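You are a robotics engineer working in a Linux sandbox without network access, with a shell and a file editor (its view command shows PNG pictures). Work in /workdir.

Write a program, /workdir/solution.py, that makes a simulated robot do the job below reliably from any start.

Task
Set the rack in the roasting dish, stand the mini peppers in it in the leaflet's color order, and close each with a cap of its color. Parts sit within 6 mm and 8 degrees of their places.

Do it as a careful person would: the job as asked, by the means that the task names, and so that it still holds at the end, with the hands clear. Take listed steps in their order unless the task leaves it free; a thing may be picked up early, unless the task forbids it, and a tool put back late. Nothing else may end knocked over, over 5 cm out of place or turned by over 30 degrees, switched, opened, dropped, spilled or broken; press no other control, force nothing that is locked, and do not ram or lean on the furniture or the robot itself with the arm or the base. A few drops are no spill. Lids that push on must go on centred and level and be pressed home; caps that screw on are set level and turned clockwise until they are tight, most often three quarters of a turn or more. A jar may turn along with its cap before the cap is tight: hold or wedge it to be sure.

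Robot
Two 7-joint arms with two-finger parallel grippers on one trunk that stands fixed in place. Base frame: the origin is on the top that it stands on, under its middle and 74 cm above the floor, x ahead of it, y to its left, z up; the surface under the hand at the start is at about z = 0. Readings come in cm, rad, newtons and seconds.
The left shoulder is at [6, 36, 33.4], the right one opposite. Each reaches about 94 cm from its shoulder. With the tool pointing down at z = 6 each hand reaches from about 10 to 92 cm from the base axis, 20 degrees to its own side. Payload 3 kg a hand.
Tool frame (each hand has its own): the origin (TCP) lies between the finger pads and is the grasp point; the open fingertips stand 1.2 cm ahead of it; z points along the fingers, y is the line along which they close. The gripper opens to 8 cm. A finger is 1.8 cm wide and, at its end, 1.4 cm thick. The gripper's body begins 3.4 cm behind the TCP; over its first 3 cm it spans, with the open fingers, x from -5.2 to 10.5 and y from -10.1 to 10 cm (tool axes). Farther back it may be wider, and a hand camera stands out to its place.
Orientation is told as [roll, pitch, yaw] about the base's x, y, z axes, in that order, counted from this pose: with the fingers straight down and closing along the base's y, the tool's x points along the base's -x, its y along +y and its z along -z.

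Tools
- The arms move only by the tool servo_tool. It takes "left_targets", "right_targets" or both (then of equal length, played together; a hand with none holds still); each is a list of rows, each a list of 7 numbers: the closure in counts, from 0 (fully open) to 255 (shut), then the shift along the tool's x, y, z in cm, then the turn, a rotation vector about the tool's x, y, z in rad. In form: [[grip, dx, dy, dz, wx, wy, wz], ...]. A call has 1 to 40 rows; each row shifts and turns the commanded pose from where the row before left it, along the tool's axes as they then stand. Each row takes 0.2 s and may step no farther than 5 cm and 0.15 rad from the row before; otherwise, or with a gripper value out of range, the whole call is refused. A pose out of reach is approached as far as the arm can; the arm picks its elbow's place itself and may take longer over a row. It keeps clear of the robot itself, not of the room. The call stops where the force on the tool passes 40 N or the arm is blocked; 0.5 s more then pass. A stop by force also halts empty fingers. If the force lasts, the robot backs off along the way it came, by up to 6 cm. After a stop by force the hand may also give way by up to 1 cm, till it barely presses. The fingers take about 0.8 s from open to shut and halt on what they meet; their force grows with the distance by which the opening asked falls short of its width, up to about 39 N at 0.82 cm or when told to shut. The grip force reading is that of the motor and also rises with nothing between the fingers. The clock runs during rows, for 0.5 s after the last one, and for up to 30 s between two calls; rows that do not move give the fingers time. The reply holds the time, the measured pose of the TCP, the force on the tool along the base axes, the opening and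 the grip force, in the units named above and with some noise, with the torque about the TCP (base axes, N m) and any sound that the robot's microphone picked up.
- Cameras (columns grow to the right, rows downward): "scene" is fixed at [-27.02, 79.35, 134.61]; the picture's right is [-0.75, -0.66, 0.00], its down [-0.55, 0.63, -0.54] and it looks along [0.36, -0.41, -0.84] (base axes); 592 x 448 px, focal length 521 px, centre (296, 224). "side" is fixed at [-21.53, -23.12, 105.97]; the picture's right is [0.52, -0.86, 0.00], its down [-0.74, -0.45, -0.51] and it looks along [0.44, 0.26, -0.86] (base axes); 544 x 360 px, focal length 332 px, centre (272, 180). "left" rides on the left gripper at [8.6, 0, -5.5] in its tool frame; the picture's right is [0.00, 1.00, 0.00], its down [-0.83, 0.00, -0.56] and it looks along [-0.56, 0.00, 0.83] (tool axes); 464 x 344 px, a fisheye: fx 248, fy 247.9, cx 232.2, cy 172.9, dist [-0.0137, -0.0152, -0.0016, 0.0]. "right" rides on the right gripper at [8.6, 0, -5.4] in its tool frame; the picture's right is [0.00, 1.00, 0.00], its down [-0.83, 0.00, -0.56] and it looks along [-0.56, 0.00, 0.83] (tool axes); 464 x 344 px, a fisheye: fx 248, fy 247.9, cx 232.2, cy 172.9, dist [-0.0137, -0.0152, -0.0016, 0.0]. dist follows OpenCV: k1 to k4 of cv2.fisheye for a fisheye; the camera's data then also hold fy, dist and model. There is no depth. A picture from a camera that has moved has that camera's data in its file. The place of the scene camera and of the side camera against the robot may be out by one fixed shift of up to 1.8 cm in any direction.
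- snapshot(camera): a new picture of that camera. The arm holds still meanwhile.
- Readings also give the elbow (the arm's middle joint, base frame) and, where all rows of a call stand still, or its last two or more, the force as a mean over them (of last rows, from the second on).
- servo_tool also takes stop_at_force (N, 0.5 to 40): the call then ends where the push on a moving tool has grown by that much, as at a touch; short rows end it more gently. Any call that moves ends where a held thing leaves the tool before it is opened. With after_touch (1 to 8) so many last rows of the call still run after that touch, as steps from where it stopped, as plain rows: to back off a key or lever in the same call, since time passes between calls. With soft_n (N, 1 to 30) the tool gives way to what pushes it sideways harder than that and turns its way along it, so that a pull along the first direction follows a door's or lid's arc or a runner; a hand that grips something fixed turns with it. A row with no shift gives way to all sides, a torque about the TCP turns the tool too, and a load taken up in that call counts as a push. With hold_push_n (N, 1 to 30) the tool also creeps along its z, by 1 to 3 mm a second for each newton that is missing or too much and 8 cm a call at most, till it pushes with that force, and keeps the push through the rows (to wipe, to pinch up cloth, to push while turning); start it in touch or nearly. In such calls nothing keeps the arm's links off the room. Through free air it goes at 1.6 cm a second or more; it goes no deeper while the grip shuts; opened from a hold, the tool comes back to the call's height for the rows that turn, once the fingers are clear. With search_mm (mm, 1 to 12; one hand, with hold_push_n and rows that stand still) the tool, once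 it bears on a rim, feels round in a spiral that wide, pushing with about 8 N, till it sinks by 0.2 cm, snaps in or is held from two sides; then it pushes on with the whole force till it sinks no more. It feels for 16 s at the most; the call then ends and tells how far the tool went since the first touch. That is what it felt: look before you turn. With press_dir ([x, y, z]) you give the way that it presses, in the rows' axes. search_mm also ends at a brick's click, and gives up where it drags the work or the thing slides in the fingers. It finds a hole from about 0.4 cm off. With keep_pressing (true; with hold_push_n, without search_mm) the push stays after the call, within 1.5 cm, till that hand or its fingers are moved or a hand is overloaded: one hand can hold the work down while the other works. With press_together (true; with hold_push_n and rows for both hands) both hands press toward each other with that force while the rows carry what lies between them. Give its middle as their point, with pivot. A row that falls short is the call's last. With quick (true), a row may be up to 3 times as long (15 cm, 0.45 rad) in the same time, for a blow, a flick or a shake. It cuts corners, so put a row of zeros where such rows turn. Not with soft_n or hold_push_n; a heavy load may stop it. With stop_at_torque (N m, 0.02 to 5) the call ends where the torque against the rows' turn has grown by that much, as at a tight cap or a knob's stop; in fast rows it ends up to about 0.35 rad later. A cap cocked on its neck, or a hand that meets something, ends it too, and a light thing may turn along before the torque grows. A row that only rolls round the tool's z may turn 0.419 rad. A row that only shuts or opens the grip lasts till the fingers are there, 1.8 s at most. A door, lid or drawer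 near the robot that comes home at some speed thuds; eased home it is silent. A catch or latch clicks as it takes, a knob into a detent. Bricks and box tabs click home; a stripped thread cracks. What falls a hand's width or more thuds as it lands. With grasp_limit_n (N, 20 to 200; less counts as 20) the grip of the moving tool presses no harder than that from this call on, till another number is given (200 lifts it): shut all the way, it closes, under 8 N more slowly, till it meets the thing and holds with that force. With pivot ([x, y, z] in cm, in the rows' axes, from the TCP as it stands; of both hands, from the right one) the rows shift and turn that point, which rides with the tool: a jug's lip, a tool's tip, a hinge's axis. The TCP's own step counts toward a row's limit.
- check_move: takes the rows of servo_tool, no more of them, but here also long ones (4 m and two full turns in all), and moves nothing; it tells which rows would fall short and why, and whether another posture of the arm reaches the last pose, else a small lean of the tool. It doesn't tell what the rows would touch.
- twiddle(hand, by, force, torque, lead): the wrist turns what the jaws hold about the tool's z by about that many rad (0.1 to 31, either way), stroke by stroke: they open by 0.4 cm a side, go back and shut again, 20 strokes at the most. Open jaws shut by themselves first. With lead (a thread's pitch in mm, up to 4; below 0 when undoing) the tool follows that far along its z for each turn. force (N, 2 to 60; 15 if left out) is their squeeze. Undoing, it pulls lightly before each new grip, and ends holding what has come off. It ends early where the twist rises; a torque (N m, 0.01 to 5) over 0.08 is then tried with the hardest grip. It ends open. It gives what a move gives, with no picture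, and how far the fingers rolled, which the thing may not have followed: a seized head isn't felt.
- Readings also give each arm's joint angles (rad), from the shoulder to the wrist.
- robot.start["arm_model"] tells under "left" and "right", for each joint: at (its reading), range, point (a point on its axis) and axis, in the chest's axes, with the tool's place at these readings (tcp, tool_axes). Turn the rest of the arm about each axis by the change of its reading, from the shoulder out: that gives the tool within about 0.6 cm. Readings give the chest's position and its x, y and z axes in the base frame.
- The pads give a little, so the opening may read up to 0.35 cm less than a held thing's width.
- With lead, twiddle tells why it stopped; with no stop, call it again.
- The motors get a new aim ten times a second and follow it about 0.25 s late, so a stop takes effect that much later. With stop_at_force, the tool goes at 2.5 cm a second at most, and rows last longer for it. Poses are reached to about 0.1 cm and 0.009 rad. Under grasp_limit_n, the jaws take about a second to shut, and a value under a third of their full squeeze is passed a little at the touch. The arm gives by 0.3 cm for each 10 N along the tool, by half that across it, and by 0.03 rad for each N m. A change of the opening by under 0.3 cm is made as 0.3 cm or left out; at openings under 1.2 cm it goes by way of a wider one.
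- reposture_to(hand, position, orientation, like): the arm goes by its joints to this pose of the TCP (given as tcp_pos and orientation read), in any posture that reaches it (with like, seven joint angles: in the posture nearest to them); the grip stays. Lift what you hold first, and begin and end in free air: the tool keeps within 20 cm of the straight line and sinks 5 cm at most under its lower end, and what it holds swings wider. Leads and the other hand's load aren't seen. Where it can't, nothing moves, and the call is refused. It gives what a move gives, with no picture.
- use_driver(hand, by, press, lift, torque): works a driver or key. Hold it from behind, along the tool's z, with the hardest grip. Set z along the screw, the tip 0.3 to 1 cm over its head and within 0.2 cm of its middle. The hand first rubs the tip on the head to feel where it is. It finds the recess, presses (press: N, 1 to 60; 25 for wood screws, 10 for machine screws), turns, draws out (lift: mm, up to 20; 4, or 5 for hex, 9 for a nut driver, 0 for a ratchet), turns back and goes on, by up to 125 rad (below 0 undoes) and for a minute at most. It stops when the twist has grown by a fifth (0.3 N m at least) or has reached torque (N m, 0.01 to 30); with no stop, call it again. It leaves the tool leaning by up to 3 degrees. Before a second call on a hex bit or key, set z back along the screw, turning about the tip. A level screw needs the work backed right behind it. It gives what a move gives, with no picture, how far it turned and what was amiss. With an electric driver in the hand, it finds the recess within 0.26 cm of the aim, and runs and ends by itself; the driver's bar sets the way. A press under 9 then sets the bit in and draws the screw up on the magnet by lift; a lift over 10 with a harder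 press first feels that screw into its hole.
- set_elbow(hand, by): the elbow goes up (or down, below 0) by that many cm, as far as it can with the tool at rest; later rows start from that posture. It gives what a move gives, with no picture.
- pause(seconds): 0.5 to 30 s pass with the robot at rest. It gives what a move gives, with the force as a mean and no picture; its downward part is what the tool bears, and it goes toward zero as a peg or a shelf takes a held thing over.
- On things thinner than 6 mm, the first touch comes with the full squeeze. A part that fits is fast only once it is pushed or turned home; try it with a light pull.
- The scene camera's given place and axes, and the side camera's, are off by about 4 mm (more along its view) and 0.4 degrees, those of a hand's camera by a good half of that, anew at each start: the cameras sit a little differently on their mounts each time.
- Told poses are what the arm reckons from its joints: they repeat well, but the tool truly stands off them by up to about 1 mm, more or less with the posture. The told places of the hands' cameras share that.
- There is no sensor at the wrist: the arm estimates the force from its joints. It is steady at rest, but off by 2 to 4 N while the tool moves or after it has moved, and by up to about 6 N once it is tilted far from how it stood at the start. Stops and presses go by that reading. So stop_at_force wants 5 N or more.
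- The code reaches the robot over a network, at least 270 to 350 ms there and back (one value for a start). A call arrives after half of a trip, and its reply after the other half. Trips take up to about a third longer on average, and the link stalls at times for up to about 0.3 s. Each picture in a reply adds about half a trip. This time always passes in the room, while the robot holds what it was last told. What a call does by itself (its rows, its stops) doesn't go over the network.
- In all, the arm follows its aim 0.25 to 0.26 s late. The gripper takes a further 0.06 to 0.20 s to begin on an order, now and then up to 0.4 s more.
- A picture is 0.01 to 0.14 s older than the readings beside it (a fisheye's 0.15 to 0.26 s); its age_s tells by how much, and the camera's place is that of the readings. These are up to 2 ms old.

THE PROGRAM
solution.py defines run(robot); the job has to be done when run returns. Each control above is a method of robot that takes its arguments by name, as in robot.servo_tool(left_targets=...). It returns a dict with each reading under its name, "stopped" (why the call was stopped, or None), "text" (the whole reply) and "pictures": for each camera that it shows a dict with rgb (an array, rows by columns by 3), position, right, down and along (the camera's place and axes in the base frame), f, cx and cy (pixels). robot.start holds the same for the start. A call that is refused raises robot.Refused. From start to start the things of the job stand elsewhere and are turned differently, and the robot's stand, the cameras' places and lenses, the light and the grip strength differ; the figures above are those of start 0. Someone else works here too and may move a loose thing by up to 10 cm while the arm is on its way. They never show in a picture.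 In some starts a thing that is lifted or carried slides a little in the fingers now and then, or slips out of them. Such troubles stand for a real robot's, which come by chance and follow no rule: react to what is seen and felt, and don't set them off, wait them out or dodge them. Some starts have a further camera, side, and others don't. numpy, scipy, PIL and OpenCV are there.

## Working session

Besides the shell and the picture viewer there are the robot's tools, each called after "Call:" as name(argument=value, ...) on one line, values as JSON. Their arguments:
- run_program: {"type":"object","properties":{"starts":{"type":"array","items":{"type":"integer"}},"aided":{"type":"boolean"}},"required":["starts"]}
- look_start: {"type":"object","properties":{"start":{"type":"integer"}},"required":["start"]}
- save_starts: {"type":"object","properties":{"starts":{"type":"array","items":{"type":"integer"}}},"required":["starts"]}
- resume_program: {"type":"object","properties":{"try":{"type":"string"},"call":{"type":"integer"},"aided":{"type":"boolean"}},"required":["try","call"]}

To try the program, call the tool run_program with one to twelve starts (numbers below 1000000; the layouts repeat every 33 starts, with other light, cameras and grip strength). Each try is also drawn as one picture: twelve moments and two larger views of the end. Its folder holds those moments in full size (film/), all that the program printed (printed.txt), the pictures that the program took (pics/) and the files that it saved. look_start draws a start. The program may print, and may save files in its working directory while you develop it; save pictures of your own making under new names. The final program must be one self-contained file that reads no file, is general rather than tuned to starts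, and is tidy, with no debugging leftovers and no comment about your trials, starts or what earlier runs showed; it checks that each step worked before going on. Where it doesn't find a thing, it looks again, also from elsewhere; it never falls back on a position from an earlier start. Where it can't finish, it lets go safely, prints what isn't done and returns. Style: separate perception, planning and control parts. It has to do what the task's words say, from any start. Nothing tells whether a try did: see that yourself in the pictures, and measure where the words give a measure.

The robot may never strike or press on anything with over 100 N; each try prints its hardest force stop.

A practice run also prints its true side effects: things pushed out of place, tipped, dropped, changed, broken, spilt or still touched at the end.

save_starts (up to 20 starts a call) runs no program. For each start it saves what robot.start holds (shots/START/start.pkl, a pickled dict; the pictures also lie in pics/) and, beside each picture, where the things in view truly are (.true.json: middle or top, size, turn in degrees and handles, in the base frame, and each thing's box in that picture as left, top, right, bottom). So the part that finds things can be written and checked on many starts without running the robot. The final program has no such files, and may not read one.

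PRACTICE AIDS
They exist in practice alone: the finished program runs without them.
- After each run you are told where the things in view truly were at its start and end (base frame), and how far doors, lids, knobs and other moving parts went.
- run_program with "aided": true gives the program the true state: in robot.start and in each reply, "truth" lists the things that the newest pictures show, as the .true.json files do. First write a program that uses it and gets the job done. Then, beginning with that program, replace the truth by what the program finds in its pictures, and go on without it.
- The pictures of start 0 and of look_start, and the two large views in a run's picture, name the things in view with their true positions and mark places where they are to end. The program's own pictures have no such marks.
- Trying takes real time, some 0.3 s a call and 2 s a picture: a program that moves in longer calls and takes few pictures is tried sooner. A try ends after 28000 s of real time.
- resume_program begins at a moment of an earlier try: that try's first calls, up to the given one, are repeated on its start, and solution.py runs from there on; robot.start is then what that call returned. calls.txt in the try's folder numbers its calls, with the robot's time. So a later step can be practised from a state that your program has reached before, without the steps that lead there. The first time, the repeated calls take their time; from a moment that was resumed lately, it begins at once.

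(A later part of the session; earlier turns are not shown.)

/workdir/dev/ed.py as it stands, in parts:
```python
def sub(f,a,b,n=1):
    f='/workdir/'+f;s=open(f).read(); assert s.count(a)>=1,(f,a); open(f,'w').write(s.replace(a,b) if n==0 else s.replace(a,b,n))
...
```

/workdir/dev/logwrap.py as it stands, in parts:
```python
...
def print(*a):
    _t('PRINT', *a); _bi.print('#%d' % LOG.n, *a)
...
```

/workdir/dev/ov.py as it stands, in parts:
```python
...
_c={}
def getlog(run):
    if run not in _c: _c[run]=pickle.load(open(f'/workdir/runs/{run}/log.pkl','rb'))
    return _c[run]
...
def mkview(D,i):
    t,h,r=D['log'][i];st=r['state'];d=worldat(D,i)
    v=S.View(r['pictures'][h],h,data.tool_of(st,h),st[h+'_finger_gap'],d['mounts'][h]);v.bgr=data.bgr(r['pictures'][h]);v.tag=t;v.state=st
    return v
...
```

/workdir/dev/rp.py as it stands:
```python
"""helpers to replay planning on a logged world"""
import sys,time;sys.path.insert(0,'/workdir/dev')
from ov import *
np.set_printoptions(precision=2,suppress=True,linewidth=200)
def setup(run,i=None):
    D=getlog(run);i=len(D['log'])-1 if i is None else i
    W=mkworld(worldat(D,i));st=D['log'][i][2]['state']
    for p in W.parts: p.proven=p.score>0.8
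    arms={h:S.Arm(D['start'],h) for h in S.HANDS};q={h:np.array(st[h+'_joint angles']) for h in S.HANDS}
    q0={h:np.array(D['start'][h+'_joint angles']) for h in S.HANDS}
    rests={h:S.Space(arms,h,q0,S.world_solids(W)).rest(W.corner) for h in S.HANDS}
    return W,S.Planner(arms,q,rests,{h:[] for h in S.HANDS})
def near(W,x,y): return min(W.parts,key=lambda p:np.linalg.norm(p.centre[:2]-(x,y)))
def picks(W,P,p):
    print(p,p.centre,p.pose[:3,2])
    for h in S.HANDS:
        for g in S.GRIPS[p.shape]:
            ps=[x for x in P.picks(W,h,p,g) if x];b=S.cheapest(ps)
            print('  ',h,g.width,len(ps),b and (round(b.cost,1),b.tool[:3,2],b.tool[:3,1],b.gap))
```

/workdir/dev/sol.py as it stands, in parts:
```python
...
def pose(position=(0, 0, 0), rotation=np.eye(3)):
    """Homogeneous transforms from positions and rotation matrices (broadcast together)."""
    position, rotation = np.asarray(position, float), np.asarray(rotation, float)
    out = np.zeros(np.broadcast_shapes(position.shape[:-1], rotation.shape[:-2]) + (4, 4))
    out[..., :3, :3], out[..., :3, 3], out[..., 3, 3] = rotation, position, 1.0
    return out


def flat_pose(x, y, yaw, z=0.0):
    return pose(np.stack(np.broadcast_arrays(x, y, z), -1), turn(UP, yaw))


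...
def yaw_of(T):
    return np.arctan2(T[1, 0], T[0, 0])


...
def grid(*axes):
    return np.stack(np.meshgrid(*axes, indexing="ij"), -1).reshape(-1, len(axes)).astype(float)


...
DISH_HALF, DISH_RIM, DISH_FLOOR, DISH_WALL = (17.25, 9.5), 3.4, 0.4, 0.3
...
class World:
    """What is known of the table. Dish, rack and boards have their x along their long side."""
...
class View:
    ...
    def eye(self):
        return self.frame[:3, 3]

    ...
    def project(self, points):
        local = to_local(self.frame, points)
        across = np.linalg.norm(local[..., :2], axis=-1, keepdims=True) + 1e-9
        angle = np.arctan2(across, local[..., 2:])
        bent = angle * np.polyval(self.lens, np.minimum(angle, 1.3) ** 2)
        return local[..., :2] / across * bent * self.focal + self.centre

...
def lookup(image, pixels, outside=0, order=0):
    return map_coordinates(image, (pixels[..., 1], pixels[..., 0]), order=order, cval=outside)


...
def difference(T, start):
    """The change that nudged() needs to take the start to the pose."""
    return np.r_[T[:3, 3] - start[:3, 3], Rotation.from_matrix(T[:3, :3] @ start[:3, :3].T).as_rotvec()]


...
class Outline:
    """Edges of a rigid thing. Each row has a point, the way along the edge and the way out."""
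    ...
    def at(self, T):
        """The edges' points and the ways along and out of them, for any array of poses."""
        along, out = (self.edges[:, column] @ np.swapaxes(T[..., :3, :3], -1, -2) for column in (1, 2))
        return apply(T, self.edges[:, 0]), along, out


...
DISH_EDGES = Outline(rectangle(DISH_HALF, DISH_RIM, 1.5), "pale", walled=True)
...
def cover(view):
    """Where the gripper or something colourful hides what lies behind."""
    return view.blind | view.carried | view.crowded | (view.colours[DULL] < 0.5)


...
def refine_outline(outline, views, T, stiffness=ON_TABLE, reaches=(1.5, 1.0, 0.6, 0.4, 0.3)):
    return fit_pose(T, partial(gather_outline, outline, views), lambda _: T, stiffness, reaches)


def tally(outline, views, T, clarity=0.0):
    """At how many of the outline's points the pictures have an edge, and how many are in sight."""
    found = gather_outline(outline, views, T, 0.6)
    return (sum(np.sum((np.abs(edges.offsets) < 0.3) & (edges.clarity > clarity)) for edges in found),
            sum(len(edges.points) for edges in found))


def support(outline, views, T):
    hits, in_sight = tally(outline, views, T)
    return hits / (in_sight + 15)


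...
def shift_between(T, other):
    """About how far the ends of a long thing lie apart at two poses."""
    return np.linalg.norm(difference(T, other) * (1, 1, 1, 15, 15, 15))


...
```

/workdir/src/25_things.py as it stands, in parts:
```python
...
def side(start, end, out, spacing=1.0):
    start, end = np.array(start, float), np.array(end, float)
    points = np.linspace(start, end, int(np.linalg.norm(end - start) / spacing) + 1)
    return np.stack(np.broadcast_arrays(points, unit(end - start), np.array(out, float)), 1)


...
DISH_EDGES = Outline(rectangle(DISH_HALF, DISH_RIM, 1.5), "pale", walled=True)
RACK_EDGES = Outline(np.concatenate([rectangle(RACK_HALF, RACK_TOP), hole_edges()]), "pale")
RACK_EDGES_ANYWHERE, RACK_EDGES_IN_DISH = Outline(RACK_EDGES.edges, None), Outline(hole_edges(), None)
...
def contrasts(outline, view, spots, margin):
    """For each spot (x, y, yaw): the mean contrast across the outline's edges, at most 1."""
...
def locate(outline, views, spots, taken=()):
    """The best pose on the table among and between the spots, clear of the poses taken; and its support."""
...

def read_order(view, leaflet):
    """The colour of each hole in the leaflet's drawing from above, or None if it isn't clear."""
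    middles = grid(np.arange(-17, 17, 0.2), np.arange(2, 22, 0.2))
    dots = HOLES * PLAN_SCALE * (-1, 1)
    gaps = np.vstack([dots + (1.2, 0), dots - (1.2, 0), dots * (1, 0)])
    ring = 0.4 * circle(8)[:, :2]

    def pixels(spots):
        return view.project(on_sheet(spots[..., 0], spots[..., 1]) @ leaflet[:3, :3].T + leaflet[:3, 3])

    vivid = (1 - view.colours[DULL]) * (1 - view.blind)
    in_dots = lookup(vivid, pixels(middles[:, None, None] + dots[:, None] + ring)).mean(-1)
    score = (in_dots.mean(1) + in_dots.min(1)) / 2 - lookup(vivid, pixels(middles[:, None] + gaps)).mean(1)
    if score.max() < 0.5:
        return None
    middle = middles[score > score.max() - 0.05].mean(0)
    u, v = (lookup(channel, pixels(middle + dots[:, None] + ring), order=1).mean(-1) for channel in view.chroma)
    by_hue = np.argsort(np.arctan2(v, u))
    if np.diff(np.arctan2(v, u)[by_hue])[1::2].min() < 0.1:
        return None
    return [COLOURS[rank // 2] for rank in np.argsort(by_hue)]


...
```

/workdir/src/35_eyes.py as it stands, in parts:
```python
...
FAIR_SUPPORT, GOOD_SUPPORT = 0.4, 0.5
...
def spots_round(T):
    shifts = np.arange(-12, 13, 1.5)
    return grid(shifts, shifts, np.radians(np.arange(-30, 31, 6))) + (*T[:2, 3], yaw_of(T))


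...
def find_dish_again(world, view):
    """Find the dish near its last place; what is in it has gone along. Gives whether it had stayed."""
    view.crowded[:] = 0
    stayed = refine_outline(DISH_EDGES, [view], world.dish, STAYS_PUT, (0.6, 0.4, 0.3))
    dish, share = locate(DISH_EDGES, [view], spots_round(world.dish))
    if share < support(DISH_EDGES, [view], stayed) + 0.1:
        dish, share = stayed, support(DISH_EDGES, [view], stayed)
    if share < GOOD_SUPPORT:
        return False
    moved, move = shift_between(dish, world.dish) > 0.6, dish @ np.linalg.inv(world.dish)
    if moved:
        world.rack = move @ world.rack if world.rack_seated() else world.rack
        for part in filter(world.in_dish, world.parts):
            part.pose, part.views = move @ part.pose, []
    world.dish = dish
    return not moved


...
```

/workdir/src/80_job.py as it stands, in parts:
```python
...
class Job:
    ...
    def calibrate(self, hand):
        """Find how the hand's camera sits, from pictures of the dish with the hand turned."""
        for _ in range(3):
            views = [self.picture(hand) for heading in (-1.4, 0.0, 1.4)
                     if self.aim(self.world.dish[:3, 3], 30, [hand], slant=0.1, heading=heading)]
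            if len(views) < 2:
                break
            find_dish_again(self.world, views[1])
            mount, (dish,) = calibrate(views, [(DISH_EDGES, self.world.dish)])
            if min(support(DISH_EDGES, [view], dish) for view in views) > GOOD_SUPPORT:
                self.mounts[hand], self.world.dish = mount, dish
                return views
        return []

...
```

View /workdir/view/a.png

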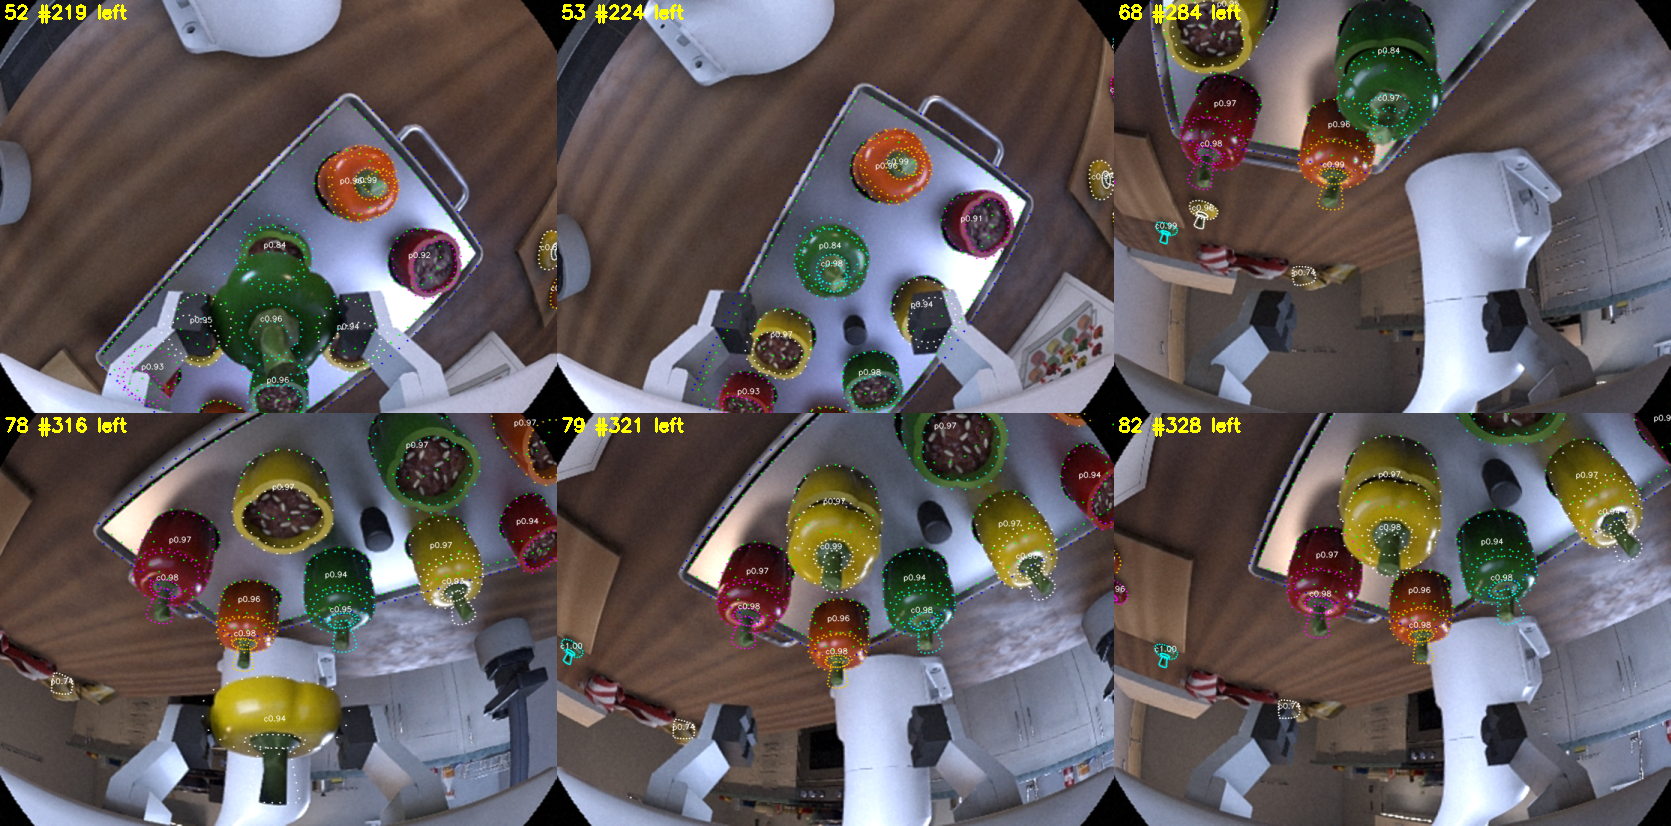

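```bash
cd /workdir && cat src/70_control.py; sed -n 20,120p src/00_head.py; cat dev/ed.py
```

```text
# ----------------------------------------------------------------------------------------------
# Control
# ----------------------------------------------------------------------------------------------

FULL_GAP, SHUT = 8.0, 255


class Control:
    """Moves the arms and the fingers, and checks that they went where they were sent."""

    def __init__(self, robot):
        self.robot = robot
        self.arms = {hand: Arm(robot.start, hand) for hand in HANDS}
        self.state = robot.start
        self.closure = dict.fromkeys(HANDS, 0)

    def tool(self, hand):
        rotation = Rotation.from_euler("xyz", self.state[f"{hand}_orientation"]).as_matrix() @ TOOL_DOWN
        return pose(self.state[f"{hand}_tcp_pos"], rotation)

    def postures(self):
        return {hand: np.array(self.state[f"{hand}_joint angles"], float) for hand in HANDS}

    def gap(self, hand):
        return self.state[f"{hand}_finger_gap"]

    def stopped_by(self, *reasons):
        return any(reason in (self.state.get("stopped") or "") for reason in reasons)

    def lost_hold(self):
        return self.stopped_by("left the tool")

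    def bumped(self):
        return self.stopped_by("passed its limit", "was blocked")

    def picture(self, hand):
        return self.robot.snapshot(camera=hand)["pictures"][hand]

    def servo(self, hand, rows, **options):
        self.state = self.robot.servo_tool(**{f"{hand}_targets": [[float(v) for v in row] for row in rows]}, **options)

    def rows_to(self, hand, goal, step):
        now = self.tool(hand)
        shift = goal[:3, 3] - now[:3, 3]
        spin = Rotation.from_matrix(now[:3, :3].T @ goal[:3, :3]).as_rotvec()
        count = int(np.clip(np.ceil(max(np.linalg.norm(shift) / step, np.linalg.norm(spin) / 0.1)), 1, 38))
        frames = now[:3, :3] @ Rotation.from_rotvec(np.outer(np.arange(count) / count, spin)).as_matrix()
        return [[self.closure[hand], *(shift / count) @ frame, *spin / count] for frame in frames]

    def slide(self, hand, goal):
        """Move the tool in a straight line through free air."""
        self.servo(hand, self.rows_to(hand, goal, 1.5))

    def lower(self, hand, goal, touch):
        """Move the tool down to the goal, stopping at a touch. Gives how far above it it ended."""
        self.servo(hand, self.rows_to(hand, goal, 0.4), stop_at_force=touch)
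        return self.tool(hand)[2, 3] - goal[2, 3]

    def repose(self, hand, q):
        """Go to the posture by the joints. Returns False if the robot refuses that."""
        goal = self.arms[hand].forward(q)[0]
        orientation = Rotation.from_matrix(goal[:3, :3] @ TOOL_DOWN).as_euler("xyz")
        try:
            self.state = self.robot.reposture_to(hand=hand, position=goal[:3, 3].tolist(),
                                                 orientation=orientation.tolist(), like=q.tolist())
        except self.robot.Refused:
            return False
        return True

    def open(self, hand, gap=FULL_GAP):
        closure = round(SHUT * (1 - gap / FULL_GAP))
        if closure != self.closure[hand]:
            self.closure[hand] = closure
            self.servo(hand, [[closure, 0, 0, 0, 0, 0, 0]])

    def close(self, hand, force):
        self.closure[hand] = SHUT
        self.servo(hand, [[SHUT, 0, 0, 0, 0, 0, 0]], grasp_limit_n=force)
        return self.gap(hand)


UP = np.array([0.0, 0.0, 1.0])
TOOL_DOWN = np.diag([-1.0, 1.0, -1.0])


class StepFailed(Exception):
    """A step did not work out; the job looks again and goes on from what it sees."""


class NoWay(StepFailed):
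    """An arm can't get to a posture."""


def other_hand(hand):
    return HANDS[1 - HANDS.index(hand)]


# ----------------------------------------------------------------------------------------------
# Geometry
# ----------------------------------------------------------------------------------------------

def unit(v):
    return v / (np.linalg.norm(v, axis=-1, keepdims=True) + 1e-12)


def dot(a, b):
    return np.sum(a * b, axis=-1)


def turn(axis, angle):
    """Rotation matrices about one unit axis, for any array of angles."""
    x, y, z = axis
    cross = np.array([[0.0, -z, y], [z, 0.0, -x], [-y, x, 0.0]])
    angle = np.asarray(angle, float)[..., None, None]
    return np.eye(3) + np.sin(angle) * cross + (1 - np.cos(angle)) * (cross @ cross)


def pose(position=(0, 0, 0), rotation=np.eye(3)):
    """Homogeneous transforms from positions and rotation matrices (broadcast together)."""
    position, rotation = np.asarray(position, float), np.asarray(rotation, float)
    out = np.zeros(np.broadcast_shapes(position.shape[:-1], rotation.shape[:-2]) + (4, 4))
    out[..., :3, :3], out[..., :3, 3], out[..., 3, 3] = rotation, position, 1.0
    return out


def flat_pose(x, y, yaw, z=0.0):
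    return pose(np.stack(np.broadcast_arrays(x, y, z), -1), turn(UP, yaw))


def axis_pose(position, axis):
    """A pose with its z along the axis and, unless that is upright, its y level."""
    axis = unit(np.asarray(axis, float))
    heading = turn(UP, np.arctan2(axis[1], axis[0]))
    return pose(position, heading @ turn((0, 1, 0), np.arccos(np.clip(axis[2], -1, 1))))


def nudged(T, change):
    """The pose shifted by change[:3] and turned about its own origin by change[3:]."""
    change = np.asarray(change, float)
    return pose(T[:3, 3] + change[..., :3], Rotation.from_rotvec(change[..., 3:]).as_matrix() @ T[:3, :3])


def raised(T, height):
    out = np.array(T)
    out[..., 2, 3] += height
    return out


def apply(T, points):
    return np.asarray(points, float) @ np.swapaxes(T[..., :3, :3], -1, -2) + T[..., None, :3, 3]


def to_local(T, points):
    return (np.asarray(points, float) - T[:3, 3]) @ T[:3, :3]


def within(T, half, points):
    return np.all(np.abs(to_local(T, points)[..., :2]) < half, -1)


def yaw_of(T):
    return np.arctan2(T[1, 0], T[0, 0])


def tilt_of(T):
    return np.arccos(np.clip(T[2, 2], -1, 1))


def angle_about(axis, start, end):
    """The turn about the axis that takes one direction closest to another."""
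    return np.arctan2(dot(np.cross(start, end), axis), dot(start, end) - dot(start, axis) * dot(end, axis))


def grid(*axes):
    return np.stack(np.meshgrid(*axes, indexing="ij"), -1).reshape(-1, len(axes)).astype(float)


def circle(count):
    angles = np.arange(count) * 2 * np.pi / count
    return np.stack([np.cos(angles), np.sin(angles), np.zeros(count)], -1)


def sub(f,a,b,n=1):
    f='/workdir/'+f;s=open(f).read(); assert s.count(a)>=1,(f,a); open(f,'w').write(s.replace(a,b) if n==0 else s.replace(a,b,n))
def between(f,a,b,new):
    """replace from the start of a up to (not including) b"""
    f='/workdir/'+f;s=open(f).read();i=s.index(a);j=s.index(b,i) if b else len(s);open(f,'w').write(s[:i]+new+s[j:])
```

```bash
cd /workdir && export OMP_NUM_THREADS=1 && cat > dev/q.py <<'E'
from rp import *
import glob,os,ov,cv2
def con(outline,view,T,margin,cap):
    signal = np.where(S.cover(view), np.nan, cv2.GaussianBlur(view.maps[outline.signal], (0, 0), 1.5))
    points, _, out = outline.at(T)
    inside, outside = (S.lookup(signal, view.project(points + way * margin * out), np.nan) for way in (-1, 1))
    return np.mean(np.nan_to_num(np.clip((inside - outside) / cap, -1, 1)), -1)
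for run in sorted(glob.glob('/workdir/runs/01[6-9]*')):
    run=os.path.basename(run)
    D=getlog(run)
    if not D['worlds']: continue
    tr=[x for i in range(4) for x in (D['log'][i][2].get('truth') or D['log'][i][2]['state'].get('truth') or []) if 'dish' in x['name']][0]
    true=S.flat_pose(*tr['centre'][:2],np.radians(tr['yaw']))
    res=[]
    for i in range(1,10):
        v=mkview(D,i); v.frame=v.told
        if S.tally(S.DISH_EDGES,[v],true)[1]<70: continue
        Ts=[S.refine_outline(S.DISH_EDGES,[v],true@S.pose((s,0,0)),S.ON_TABLE,(1.0,0.6,0.4,0.3) if s else (0.6,0.4,0.3)) for s in (0,-2.6,2.6)]
        Ts=[Ts[0]]+[T for T in Ts[1:] if S.shift_between(T,Ts[0])>1.2]
        if len(Ts)<2: continue
        m=np.array([[S.support(S.DISH_EDGES,[v],T),con(S.DISH_EDGES,v,T,0.7,0.4),con(S.DISH_EDGES,v,T,0.7,1.0)] for T in Ts])
        res.append([*m[0],*(m[0]-m[1:].max(0))])
    res=np.array(res)
    print(run,tr['name'][:8],len(res),res.min(0) if len(res) else '')
    ov._c.clear()
E
cd dev && python3 q.py
```

```text
016_start10 cream ro 7 [ 0.65  0.77  0.71 -0.05  0.09  0.11]
016_start17 cream ro 7 [0.82 0.77 0.56 0.   0.02 0.03]
016_start2 cream ro 7 [ 0.46  0.72  0.52 -0.03  0.07  0.07]
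016_start3 cream ro 7 [ 0.77  0.8   0.76 -0.05  0.1   0.13]
016_start7 cream ro 7 [ 0.57  0.76  0.69 -0.02  0.06  0.09]
016_start9 cream ro 7 [ 0.69  0.78  0.63 -0.03  0.1   0.09]
017_start11 cream ro 7 [0.82 0.76 0.58 0.   0.05 0.06]
017_start12 cream ro 7 [ 0.81  0.76  0.69 -0.01  0.08  0.1 ]
017_start13 cream ro 7 [ 0.5   0.78  0.69 -0.17  0.1   0.09]
017_start5 cream ro 7 [ 0.68  0.73  0.54 -0.05  0.05  0.05]
017_start7 cream ro 7 [0.55 0.75 0.68 0.01 0.06 0.08]
017_start8 cream ro 7 [ 0.71  0.75  0.56 -0.04  0.04  0.04]
018_start14 cream ro 7 [ 0.7   0.77  0.56 -0.03  0.08  0.1 ]
018_start15 cream ro 7 [0.83 0.76 0.54 0.01 0.08 0.07]
018_start16 cream ro 7 [0.81 0.74 0.62 0.   0.07 0.08]
018_start18 cream ro 7 [0.83 0.76 0.7  0.01 0.07 0.08]
018_start20 cream ro 7 [0.82 0.74 0.6  0.01 0.05 0.03]
018_start21 cream ro 7 [ 0.43  0.71  0.54 -0.19 -0.07 -0.05]
018_start22 cream ro 7 [0.81 0.73 0.56 0.02 0.02 0.  ]
018_start23 cream ro 7 [ 0.48  0.77  0.7  -0.1   0.05  0.07]
019_start24 cream ro 7 [ 0.77  0.78  0.72 -0.04  0.07  0.09]
019_start25 cream ro 7 [ 0.83  0.77  0.61 -0.01  0.04  0.08]
019_start26 cream ro 7 [0.81 0.78 0.66 0.02 0.08 0.09]
019_start27 cream ro 7 [ 0.78  0.76  0.62 -0.02  0.09  0.05]
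019_start29 cream ro 7 [0.82 0.79 0.72 0.03 0.03 0.09]
019_start30 cream ro 7 [0.82 0.77 0.64 0.   0.04 0.09]
019_start31 cream ro 7 [0.83 0.77 0.66 0.   0.12 0.11]
019_start32 cream ro 7 [ 0.44  0.73  0.57 -0.19  0.03  0.09]
```

```bash
cd /workdir && export OMP_NUM_THREADS=1 && cat > dev/q.py <<'E'
from rp import *
import glob,os,ov,cv2
E=S.DISH_EDGES.edges
ENDS=S.Outline(E[(np.abs(E[:,2,0])>0.5)&(np.abs(E[:,0,1])>4.6)],'pale',True)
def con(outline,view,T,mi,mo,cap):
    signal = np.where(S.cover(view), np.nan, cv2.GaussianBlur(view.maps[outline.signal], (0, 0), 1.5))
    points, _, out = outline.at(T)
    inside, outside = (S.lookup(signal, view.project(points + way * out), np.nan) for way in (-mi, mo))
    return np.mean(np.nan_to_num(np.clip((inside - outside) / cap, -1, 1)), -1)
def sup(v,T,c):
    h,n=S.tally(S.DISH_EDGES,[v],T,c);return h/(n+15)
allr=[]
for run in sorted(glob.glob('/workdir/runs/01[6-9]*')):
    run=os.path.basename(run)
    D=getlog(run)
    if not D['worlds']: continue
    tr=[x for i in range(4) for x in (D['log'][i][2].get('truth') or D['log'][i][2]['state'].get('truth') or []) if 'dish' in x['name']][0]
    true=S.flat_pose(*tr['centre'][:2],np.radians(tr['yaw']))
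    res=[]
    for i in range(1,10):
        v=mkview(D,i); v.frame=v.told
        if S.tally(S.DISH_EDGES,[v],true)[1]<70: continue
        Ts=[S.refine_outline(S.DISH_EDGES,[v],true@S.pose((s,0,0)),S.ON_TABLE,(1.0,0.6,0.4,0.3) if s else (0.6,0.4,0.3)) for s in (0,-2.6,2.6)]
        Ts=[Ts[0]]+[T for T in Ts[1:] if S.shift_between(T,Ts[0])>1.2]
        if len(Ts)<2: continue
        m=np.array([[sup(v,T,0),sup(v,T,0.9),con(ENDS,v,T,0.7,0.7,0.4),con(ENDS,v,T,0.7,0.7,1.0),con(ENDS,v,T,1.0,1.0,1.0)] for T in Ts])
        res.append([*m[0],*(m[0]-m[1:].max(0))])
    res=np.array(res);allr+=list(res)
    print(run,len(res),res.min(0),res[:,0].mean().round(2))
    ov._c.clear()
print(np.percentile(allr,[1,5,50],axis=0))
E
cd dev && python3 q.py
```

```text
016_start10 7 [ 0.65  0.65  0.5   0.5   0.46 -0.05 -0.03  0.38  0.4   0.39] 0.77
016_start17 7 [0.82 0.82 0.55 0.31 0.24 0.   0.   0.18 0.16 0.08] 0.84
016_start2 7 [ 0.46  0.46  0.32  0.15  0.18 -0.03 -0.03  0.2   0.1   0.08] 0.73
016_start3 7 [ 0.77  0.77  0.5   0.48  0.46 -0.05 -0.01  0.35  0.4   0.38] 0.82
016_start7 7 [ 0.57  0.57  0.48  0.33  0.28 -0.02  0.03  0.3   0.27  0.23] 0.79
016_start9 7 [ 0.69  0.69  0.56  0.43  0.4  -0.03  0.02  0.39  0.34  0.31] 0.81
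017_start11 7 [0.82 0.82 0.5  0.31 0.29 0.   0.01 0.15 0.18 0.17] 0.84
017_start12 7 [ 0.81  0.81  0.56  0.39  0.36 -0.01  0.    0.31  0.29  0.27] 0.84
017_start13 7 [ 0.5   0.5   0.62  0.44  0.43 -0.17 -0.17  0.33  0.39  0.35] 0.71
017_start5 7 [ 0.68  0.68  0.5   0.29  0.26 -0.05 -0.03  0.25  0.19  0.18] 0.81
017_start7 7 [0.55 0.54 0.48 0.33 0.28 0.01 0.02 0.32 0.27 0.17] 0.79
017_start8 7 [ 0.71  0.7   0.5   0.37  0.31 -0.04 -0.02  0.35  0.25  0.2 ] 0.81
018_start14 7 [ 0.7   0.7   0.62  0.44  0.34 -0.03 -0.02  0.38  0.34  0.26] 0.82
018_start15 7 [0.83 0.82 0.56 0.4  0.35 0.01 0.02 0.39 0.31 0.26] 0.84
018_start16 7 [0.81 0.81 0.5  0.4  0.37 0.   0.01 0.32 0.3  0.27] 0.84
018_start18 7 [0.83 0.83 0.5  0.35 0.31 0.01 0.01 0.26 0.25 0.19] 0.84
018_start20 7 [0.82 0.82 0.57 0.35 0.24 0.01 0.03 0.34 0.26 0.16] 0.83
018_start21 7 [ 0.43  0.43  0.25  0.22  0.26 -0.19 -0.13 -0.06  0.07  0.16] 0.64
018_start22 7 [0.81 0.81 0.5  0.34 0.25 0.02 0.04 0.27 0.21 0.06] 0.83
018_start23 7 [ 0.48  0.47  0.5   0.42  0.36 -0.1  -0.08  0.24  0.32  0.27] 0.74
019_start24 7 [ 0.77  0.77  0.59  0.41  0.35 -0.04 -0.04  0.29  0.29  0.24] 0.82
019_start25 7 [ 0.83  0.83  0.5   0.35  0.31 -0.01  0.01  0.28  0.27  0.24] 0.84
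019_start26 7 [0.81 0.81 0.55 0.33 0.29 0.02 0.04 0.34 0.25 0.21] 0.84
019_start27 7 [ 0.78  0.78  0.56  0.4   0.28 -0.02 -0.01  0.39  0.35  0.27] 0.83
019_start29 7 [0.82 0.82 0.62 0.52 0.48 0.03 0.03 0.35 0.39 0.31] 0.84
019_start30 7 [0.82 0.82 0.56 0.39 0.29 0.   0.   0.23 0.27 0.2 ] 0.83
019_start31 7 [0.83 0.83 0.5  0.43 0.38 0.   0.02 0.39 0.35 0.33] 0.85
019_start32 7 [ 0.44  0.44  0.29  0.31  0.33 -0.19 -0.15  0.04  0.23  0.25] 0.64
[[ 0.44  0.44  0.31  0.28  0.24 -0.17 -0.13  0.12  0.14  0.08]
 [ 0.56  0.56  0.48  0.33  0.29 -0.06 -0.03  0.24  0.24  0.2 ]
 [ 0.83  0.83  0.71  0.56  0.54  0.04  0.06  0.53  0.48  0.47]]
```

```bash
cd /workdir && export OMP_NUM_THREADS=1 && cat > dev/x.py <<'E'
from ed import *
# dish
sub('src/25_things.py','''RACK_EDGES = Outline(''','''DISH_ENDS = Outline(np.concatenate([side((x, 0.6 * y, DISH_RIM), (x, y, DISH_RIM), (np.sign(x), 0, 0), spacing=0.25)
                                    for x, y in grid((-DISH_HALF[0], DISH_HALF[0]), (-8.0, 8.0))]), "pale")
RACK_EDGES = Outline(''')
sub('src/25_things.py','''def read_order(''','''def dish_merit(views, dish):
    """The support of a pose of the dish, plus the contrast at its ends beside the handles."""
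    spot = np.array([(*dish[:2, 3], yaw_of(dish))])
    return support(DISH_EDGES, views, dish) + np.mean([contrasts(DISH_ENDS, view, spot, 0.7) for view in views])


def best_lengthwise(views, dish):
    """The dish here or a handle's length along, as a handle and the floor's edge look much like its ends."""
    shifted = [refine_outline(DISH_EDGES, views, dish @ pose((shift, 0, 0)), reaches=(1.0, 0.6, 0.4, 0.3))
               for shift in (-2.6, 2.6)]
    return max([dish, *shifted], key=partial(dish_merit, views))


def read_order(''')
sub('src/35_eyes.py','''    dish, share = locate(DISH_EDGES, [view], spots_round(world.dish))
    if share < support(DISH_EDGES, [view], stayed) + 0.1:
        dish, share = stayed, support(DISH_EDGES, [view], stayed)
    if share < GOOD_SUPPORT:
        return False
''','''    dish, _ = locate(DISH_EDGES, [view], spots_round(world.dish))
    dish = best_lengthwise([view], stayed if dish is None else dish)
    if dish_merit([view], dish) < dish_merit([view], stayed) + 0.15:
        dish = stayed
    if support(DISH_EDGES, [view], dish) < GOOD_SUPPORT:
        return False
''')
sub('src/80_job.py','''            mount, (dish,) = calibrate(views, [(DISH_EDGES, self.world.dish)])
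''','''            mount, (dish,) = calibrate(views, [(DISH_EDGES, best_lengthwise(views, self.world.dish))])
''')
E
cd dev && python3 x.py && python3 build.py && cat > q.py <<'E'
from rp import *
import glob,os,ov,cv2
for run in sorted(glob.glob('/workdir/runs/01[6-9]*')):
    run=os.path.basename(run)
    D=getlog(run)
    if not D['worlds']: continue
    tr=[x for i in range(4) for x in (D['log'][i][2].get('truth') or D['log'][i][2]['state'].get('truth') or []) if 'dish' in x['name']][0]
    true=S.flat_pose(*tr['centre'][:2],np.radians(tr['yaw']))
    out=[]
    for idx in ((4,5,6),(7,8,9)):
        for s in (0,2.5,-2.5):
            vs=[mkview(D,i) for i in idx]
            for v in vs: v.frame=v.told
            W=S.World(dish=true@S.pose((s,0,0)))
            S.find_dish_again(W,vs[1]);e1=np.linalg.norm(W.dish[:2,3]-true[:2,3])
            m,(d,)=S.calibrate(vs,[(S.DISH_EDGES,S.best_lengthwise(vs,W.dish))])
            out.append((e1,np.linalg.norm(d[:2,3]-true[:2,3]),min(S.support(S.DISH_EDGES,[v],d) for v in vs),np.linalg.norm(m[:3,3]),np.degrees(np.linalg.norm(S.difference(m,np.eye(4))[3:]))))
    out=np.array(out);print(run,out[:,0],out[:,1],out[::3,2:].ravel())
    ov._c.clear()
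E
python3 q.py
```

```text
016_start10 [0.17 0.22 0.22 0.08 0.69 0.69] [0.14 0.14 0.14 0.1  0.1  0.1 ] [0.82 0.33 0.15 0.84 0.5  0.17]
016_start17 [0.18 0.23 0.23 0.28 0.29 0.29] [0.07 0.07 0.07 0.04 0.04 0.04] [0.82 0.23 0.1  0.84 0.19 0.16]
016_start2 [0.23 0.24 0.24 0.27 0.46 0.46] [0.07 0.07 0.07 0.01 0.01 0.01] [0.83 0.21 0.06 0.84 0.56 0.11]
016_start3 [0.09 0.1  0.1  0.14 0.21 0.21] [0.16 0.16 0.16 0.13 0.13 0.13] [0.81 0.36 0.06 0.84 0.26 0.12]
016_start7 [0.1  0.55 0.55 0.07 0.07 0.07] [0.26 0.26 0.26 0.27 0.27 0.27] [0.83 0.44 0.07 0.84 0.21 0.11]
016_start9 [0.27 0.32 0.32 0.21 0.29 0.29] [0.13 0.13 0.13 0.16 0.16 0.16] [0.82 0.3  0.11 0.83 0.44 0.05]
017_start11 [0.31 0.54 0.54 0.2  0.21 0.21] [0.21 0.21 0.21 0.17 0.17 0.17] [0.82 0.33 0.21 0.82 0.31 0.07]
017_start12 [0.4  0.43 0.43 0.16 0.18 0.18] [0.12 0.12 0.12 0.08 0.08 0.08] [0.81 0.27 0.17 0.83 0.15 0.13]
017_start13 [0.4  0.71 0.71 0.11 0.21 0.21] [0.18 0.18 0.18 0.2  0.2  0.2 ] [0.81 0.61 0.12 0.83 0.36 0.13]
017_start5 [0.14 0.26 0.26 0.23 0.38 0.38] [0.09 0.09 0.09 0.17 0.17 0.17] [0.81 0.41 0.13 0.84 0.25 0.13]
017_start7 [0.12 0.51 0.51 0.03 0.03 0.03] [0.21 0.21 0.21 0.27 0.27 0.27] [0.82 0.46 0.05 0.84 0.23 0.07]
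017_start8 [0.39 0.43 0.43 0.24 0.29 0.29] [0.09 0.09 0.09 0.09 0.09 0.09] [0.82 0.36 0.07 0.84 0.45 0.14]
018_start14 [0.24 0.43 0.43 0.16 0.19 0.19] [0.22 0.22 0.22 0.19 0.19 0.19] [0.82 0.39 0.06 0.84 0.22 0.14]
018_start15 [0.09 0.1  0.1  0.13 0.19 0.19] [0.07 0.07 0.07 0.07 0.07 0.07] [0.82 0.12 0.12 0.83 0.24 0.1 ]
018_start16 [0.18 0.19 0.19 0.19 0.23 0.23] [0.1  0.1  0.1  0.15 0.15 0.15] [0.82 0.15 0.03 0.83 0.3  0.04]
018_start18 [0.11 0.12 0.12 0.14 0.14 0.14] [0.27 0.27 0.27 0.23 0.23 0.23] [0.83 0.15 0.01 0.83 0.16 0.15]
018_start20 [0.13 0.2  0.2  0.05 0.06 0.06] [0.18 0.18 0.18 0.16 0.16 0.16] [0.82 0.2  0.15 0.84 0.16 0.07]
018_start21 [0.45 0.58 0.58 0.36 2.34 2.69] [0.19 0.19 0.19 0.09 0.09 0.09] [0.81 0.49 0.17 0.83 0.73 0.15]
018_start22 [0.29 0.31 0.31 0.28 0.42 0.42] [0.24 0.24 0.24 0.12 0.12 0.12] [0.83 0.14 0.06 0.81 0.4  0.14]
018_start23 [0.16 0.17 0.17 0.   2.5  2.5 ] [0.07 0.07 0.07 0.01 0.01 0.01] [0.83 0.2  0.1  0.83 0.54 0.07]
019_start24 [0.14 0.25 0.25 0.07 0.08 0.08] [0.14 0.14 0.14 0.14 0.14 0.14] [0.83 0.46 0.16 0.83 0.24 0.15]
019_start25 [0.09 0.11 0.11 0.08 0.08 0.08] [0.17 0.17 0.17 0.15 0.15 0.15] [0.83 0.29 0.07 0.83 0.1  0.07]
019_start26 [0.33 0.41 0.41 0.34 0.37 0.37] [0.19 0.19 0.19 0.13 0.13 0.13] [0.81 0.27 0.14 0.84 0.24 0.07]
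019_start27 [0.03 0.14 0.14 0.1  0.1  0.1 ] [0.07 0.07 0.07 0.08 0.08 0.08] [0.81 0.26 0.06 0.83 0.15 0.16]
019_start29 [0.29 0.35 0.35 0.36 0.56 0.56] [0.15 0.15 0.15 0.19 0.19 0.19] [0.82 0.2  0.14 0.84 0.38 0.11]
019_start30 [0.17 0.19 0.19 0.17 0.18 0.18] [0.17 0.17 0.17 0.07 0.07 0.07] [0.82 0.09 0.01 0.83 0.05 0.14]
019_start31 [0.1  0.12 0.12 0.19 0.23 0.23] [0.18 0.18 0.18 0.17 0.17 0.17] [0.82 0.29 0.06 0.83 0.28 0.13]
019_start32 [0.   2.5  2.5  0.19 2.55 2.4 ] [0.03 0.03 0.03 0.09 0.09 0.09] [0.82 0.6  0.2  0.84 0.6  0.1 ]
```

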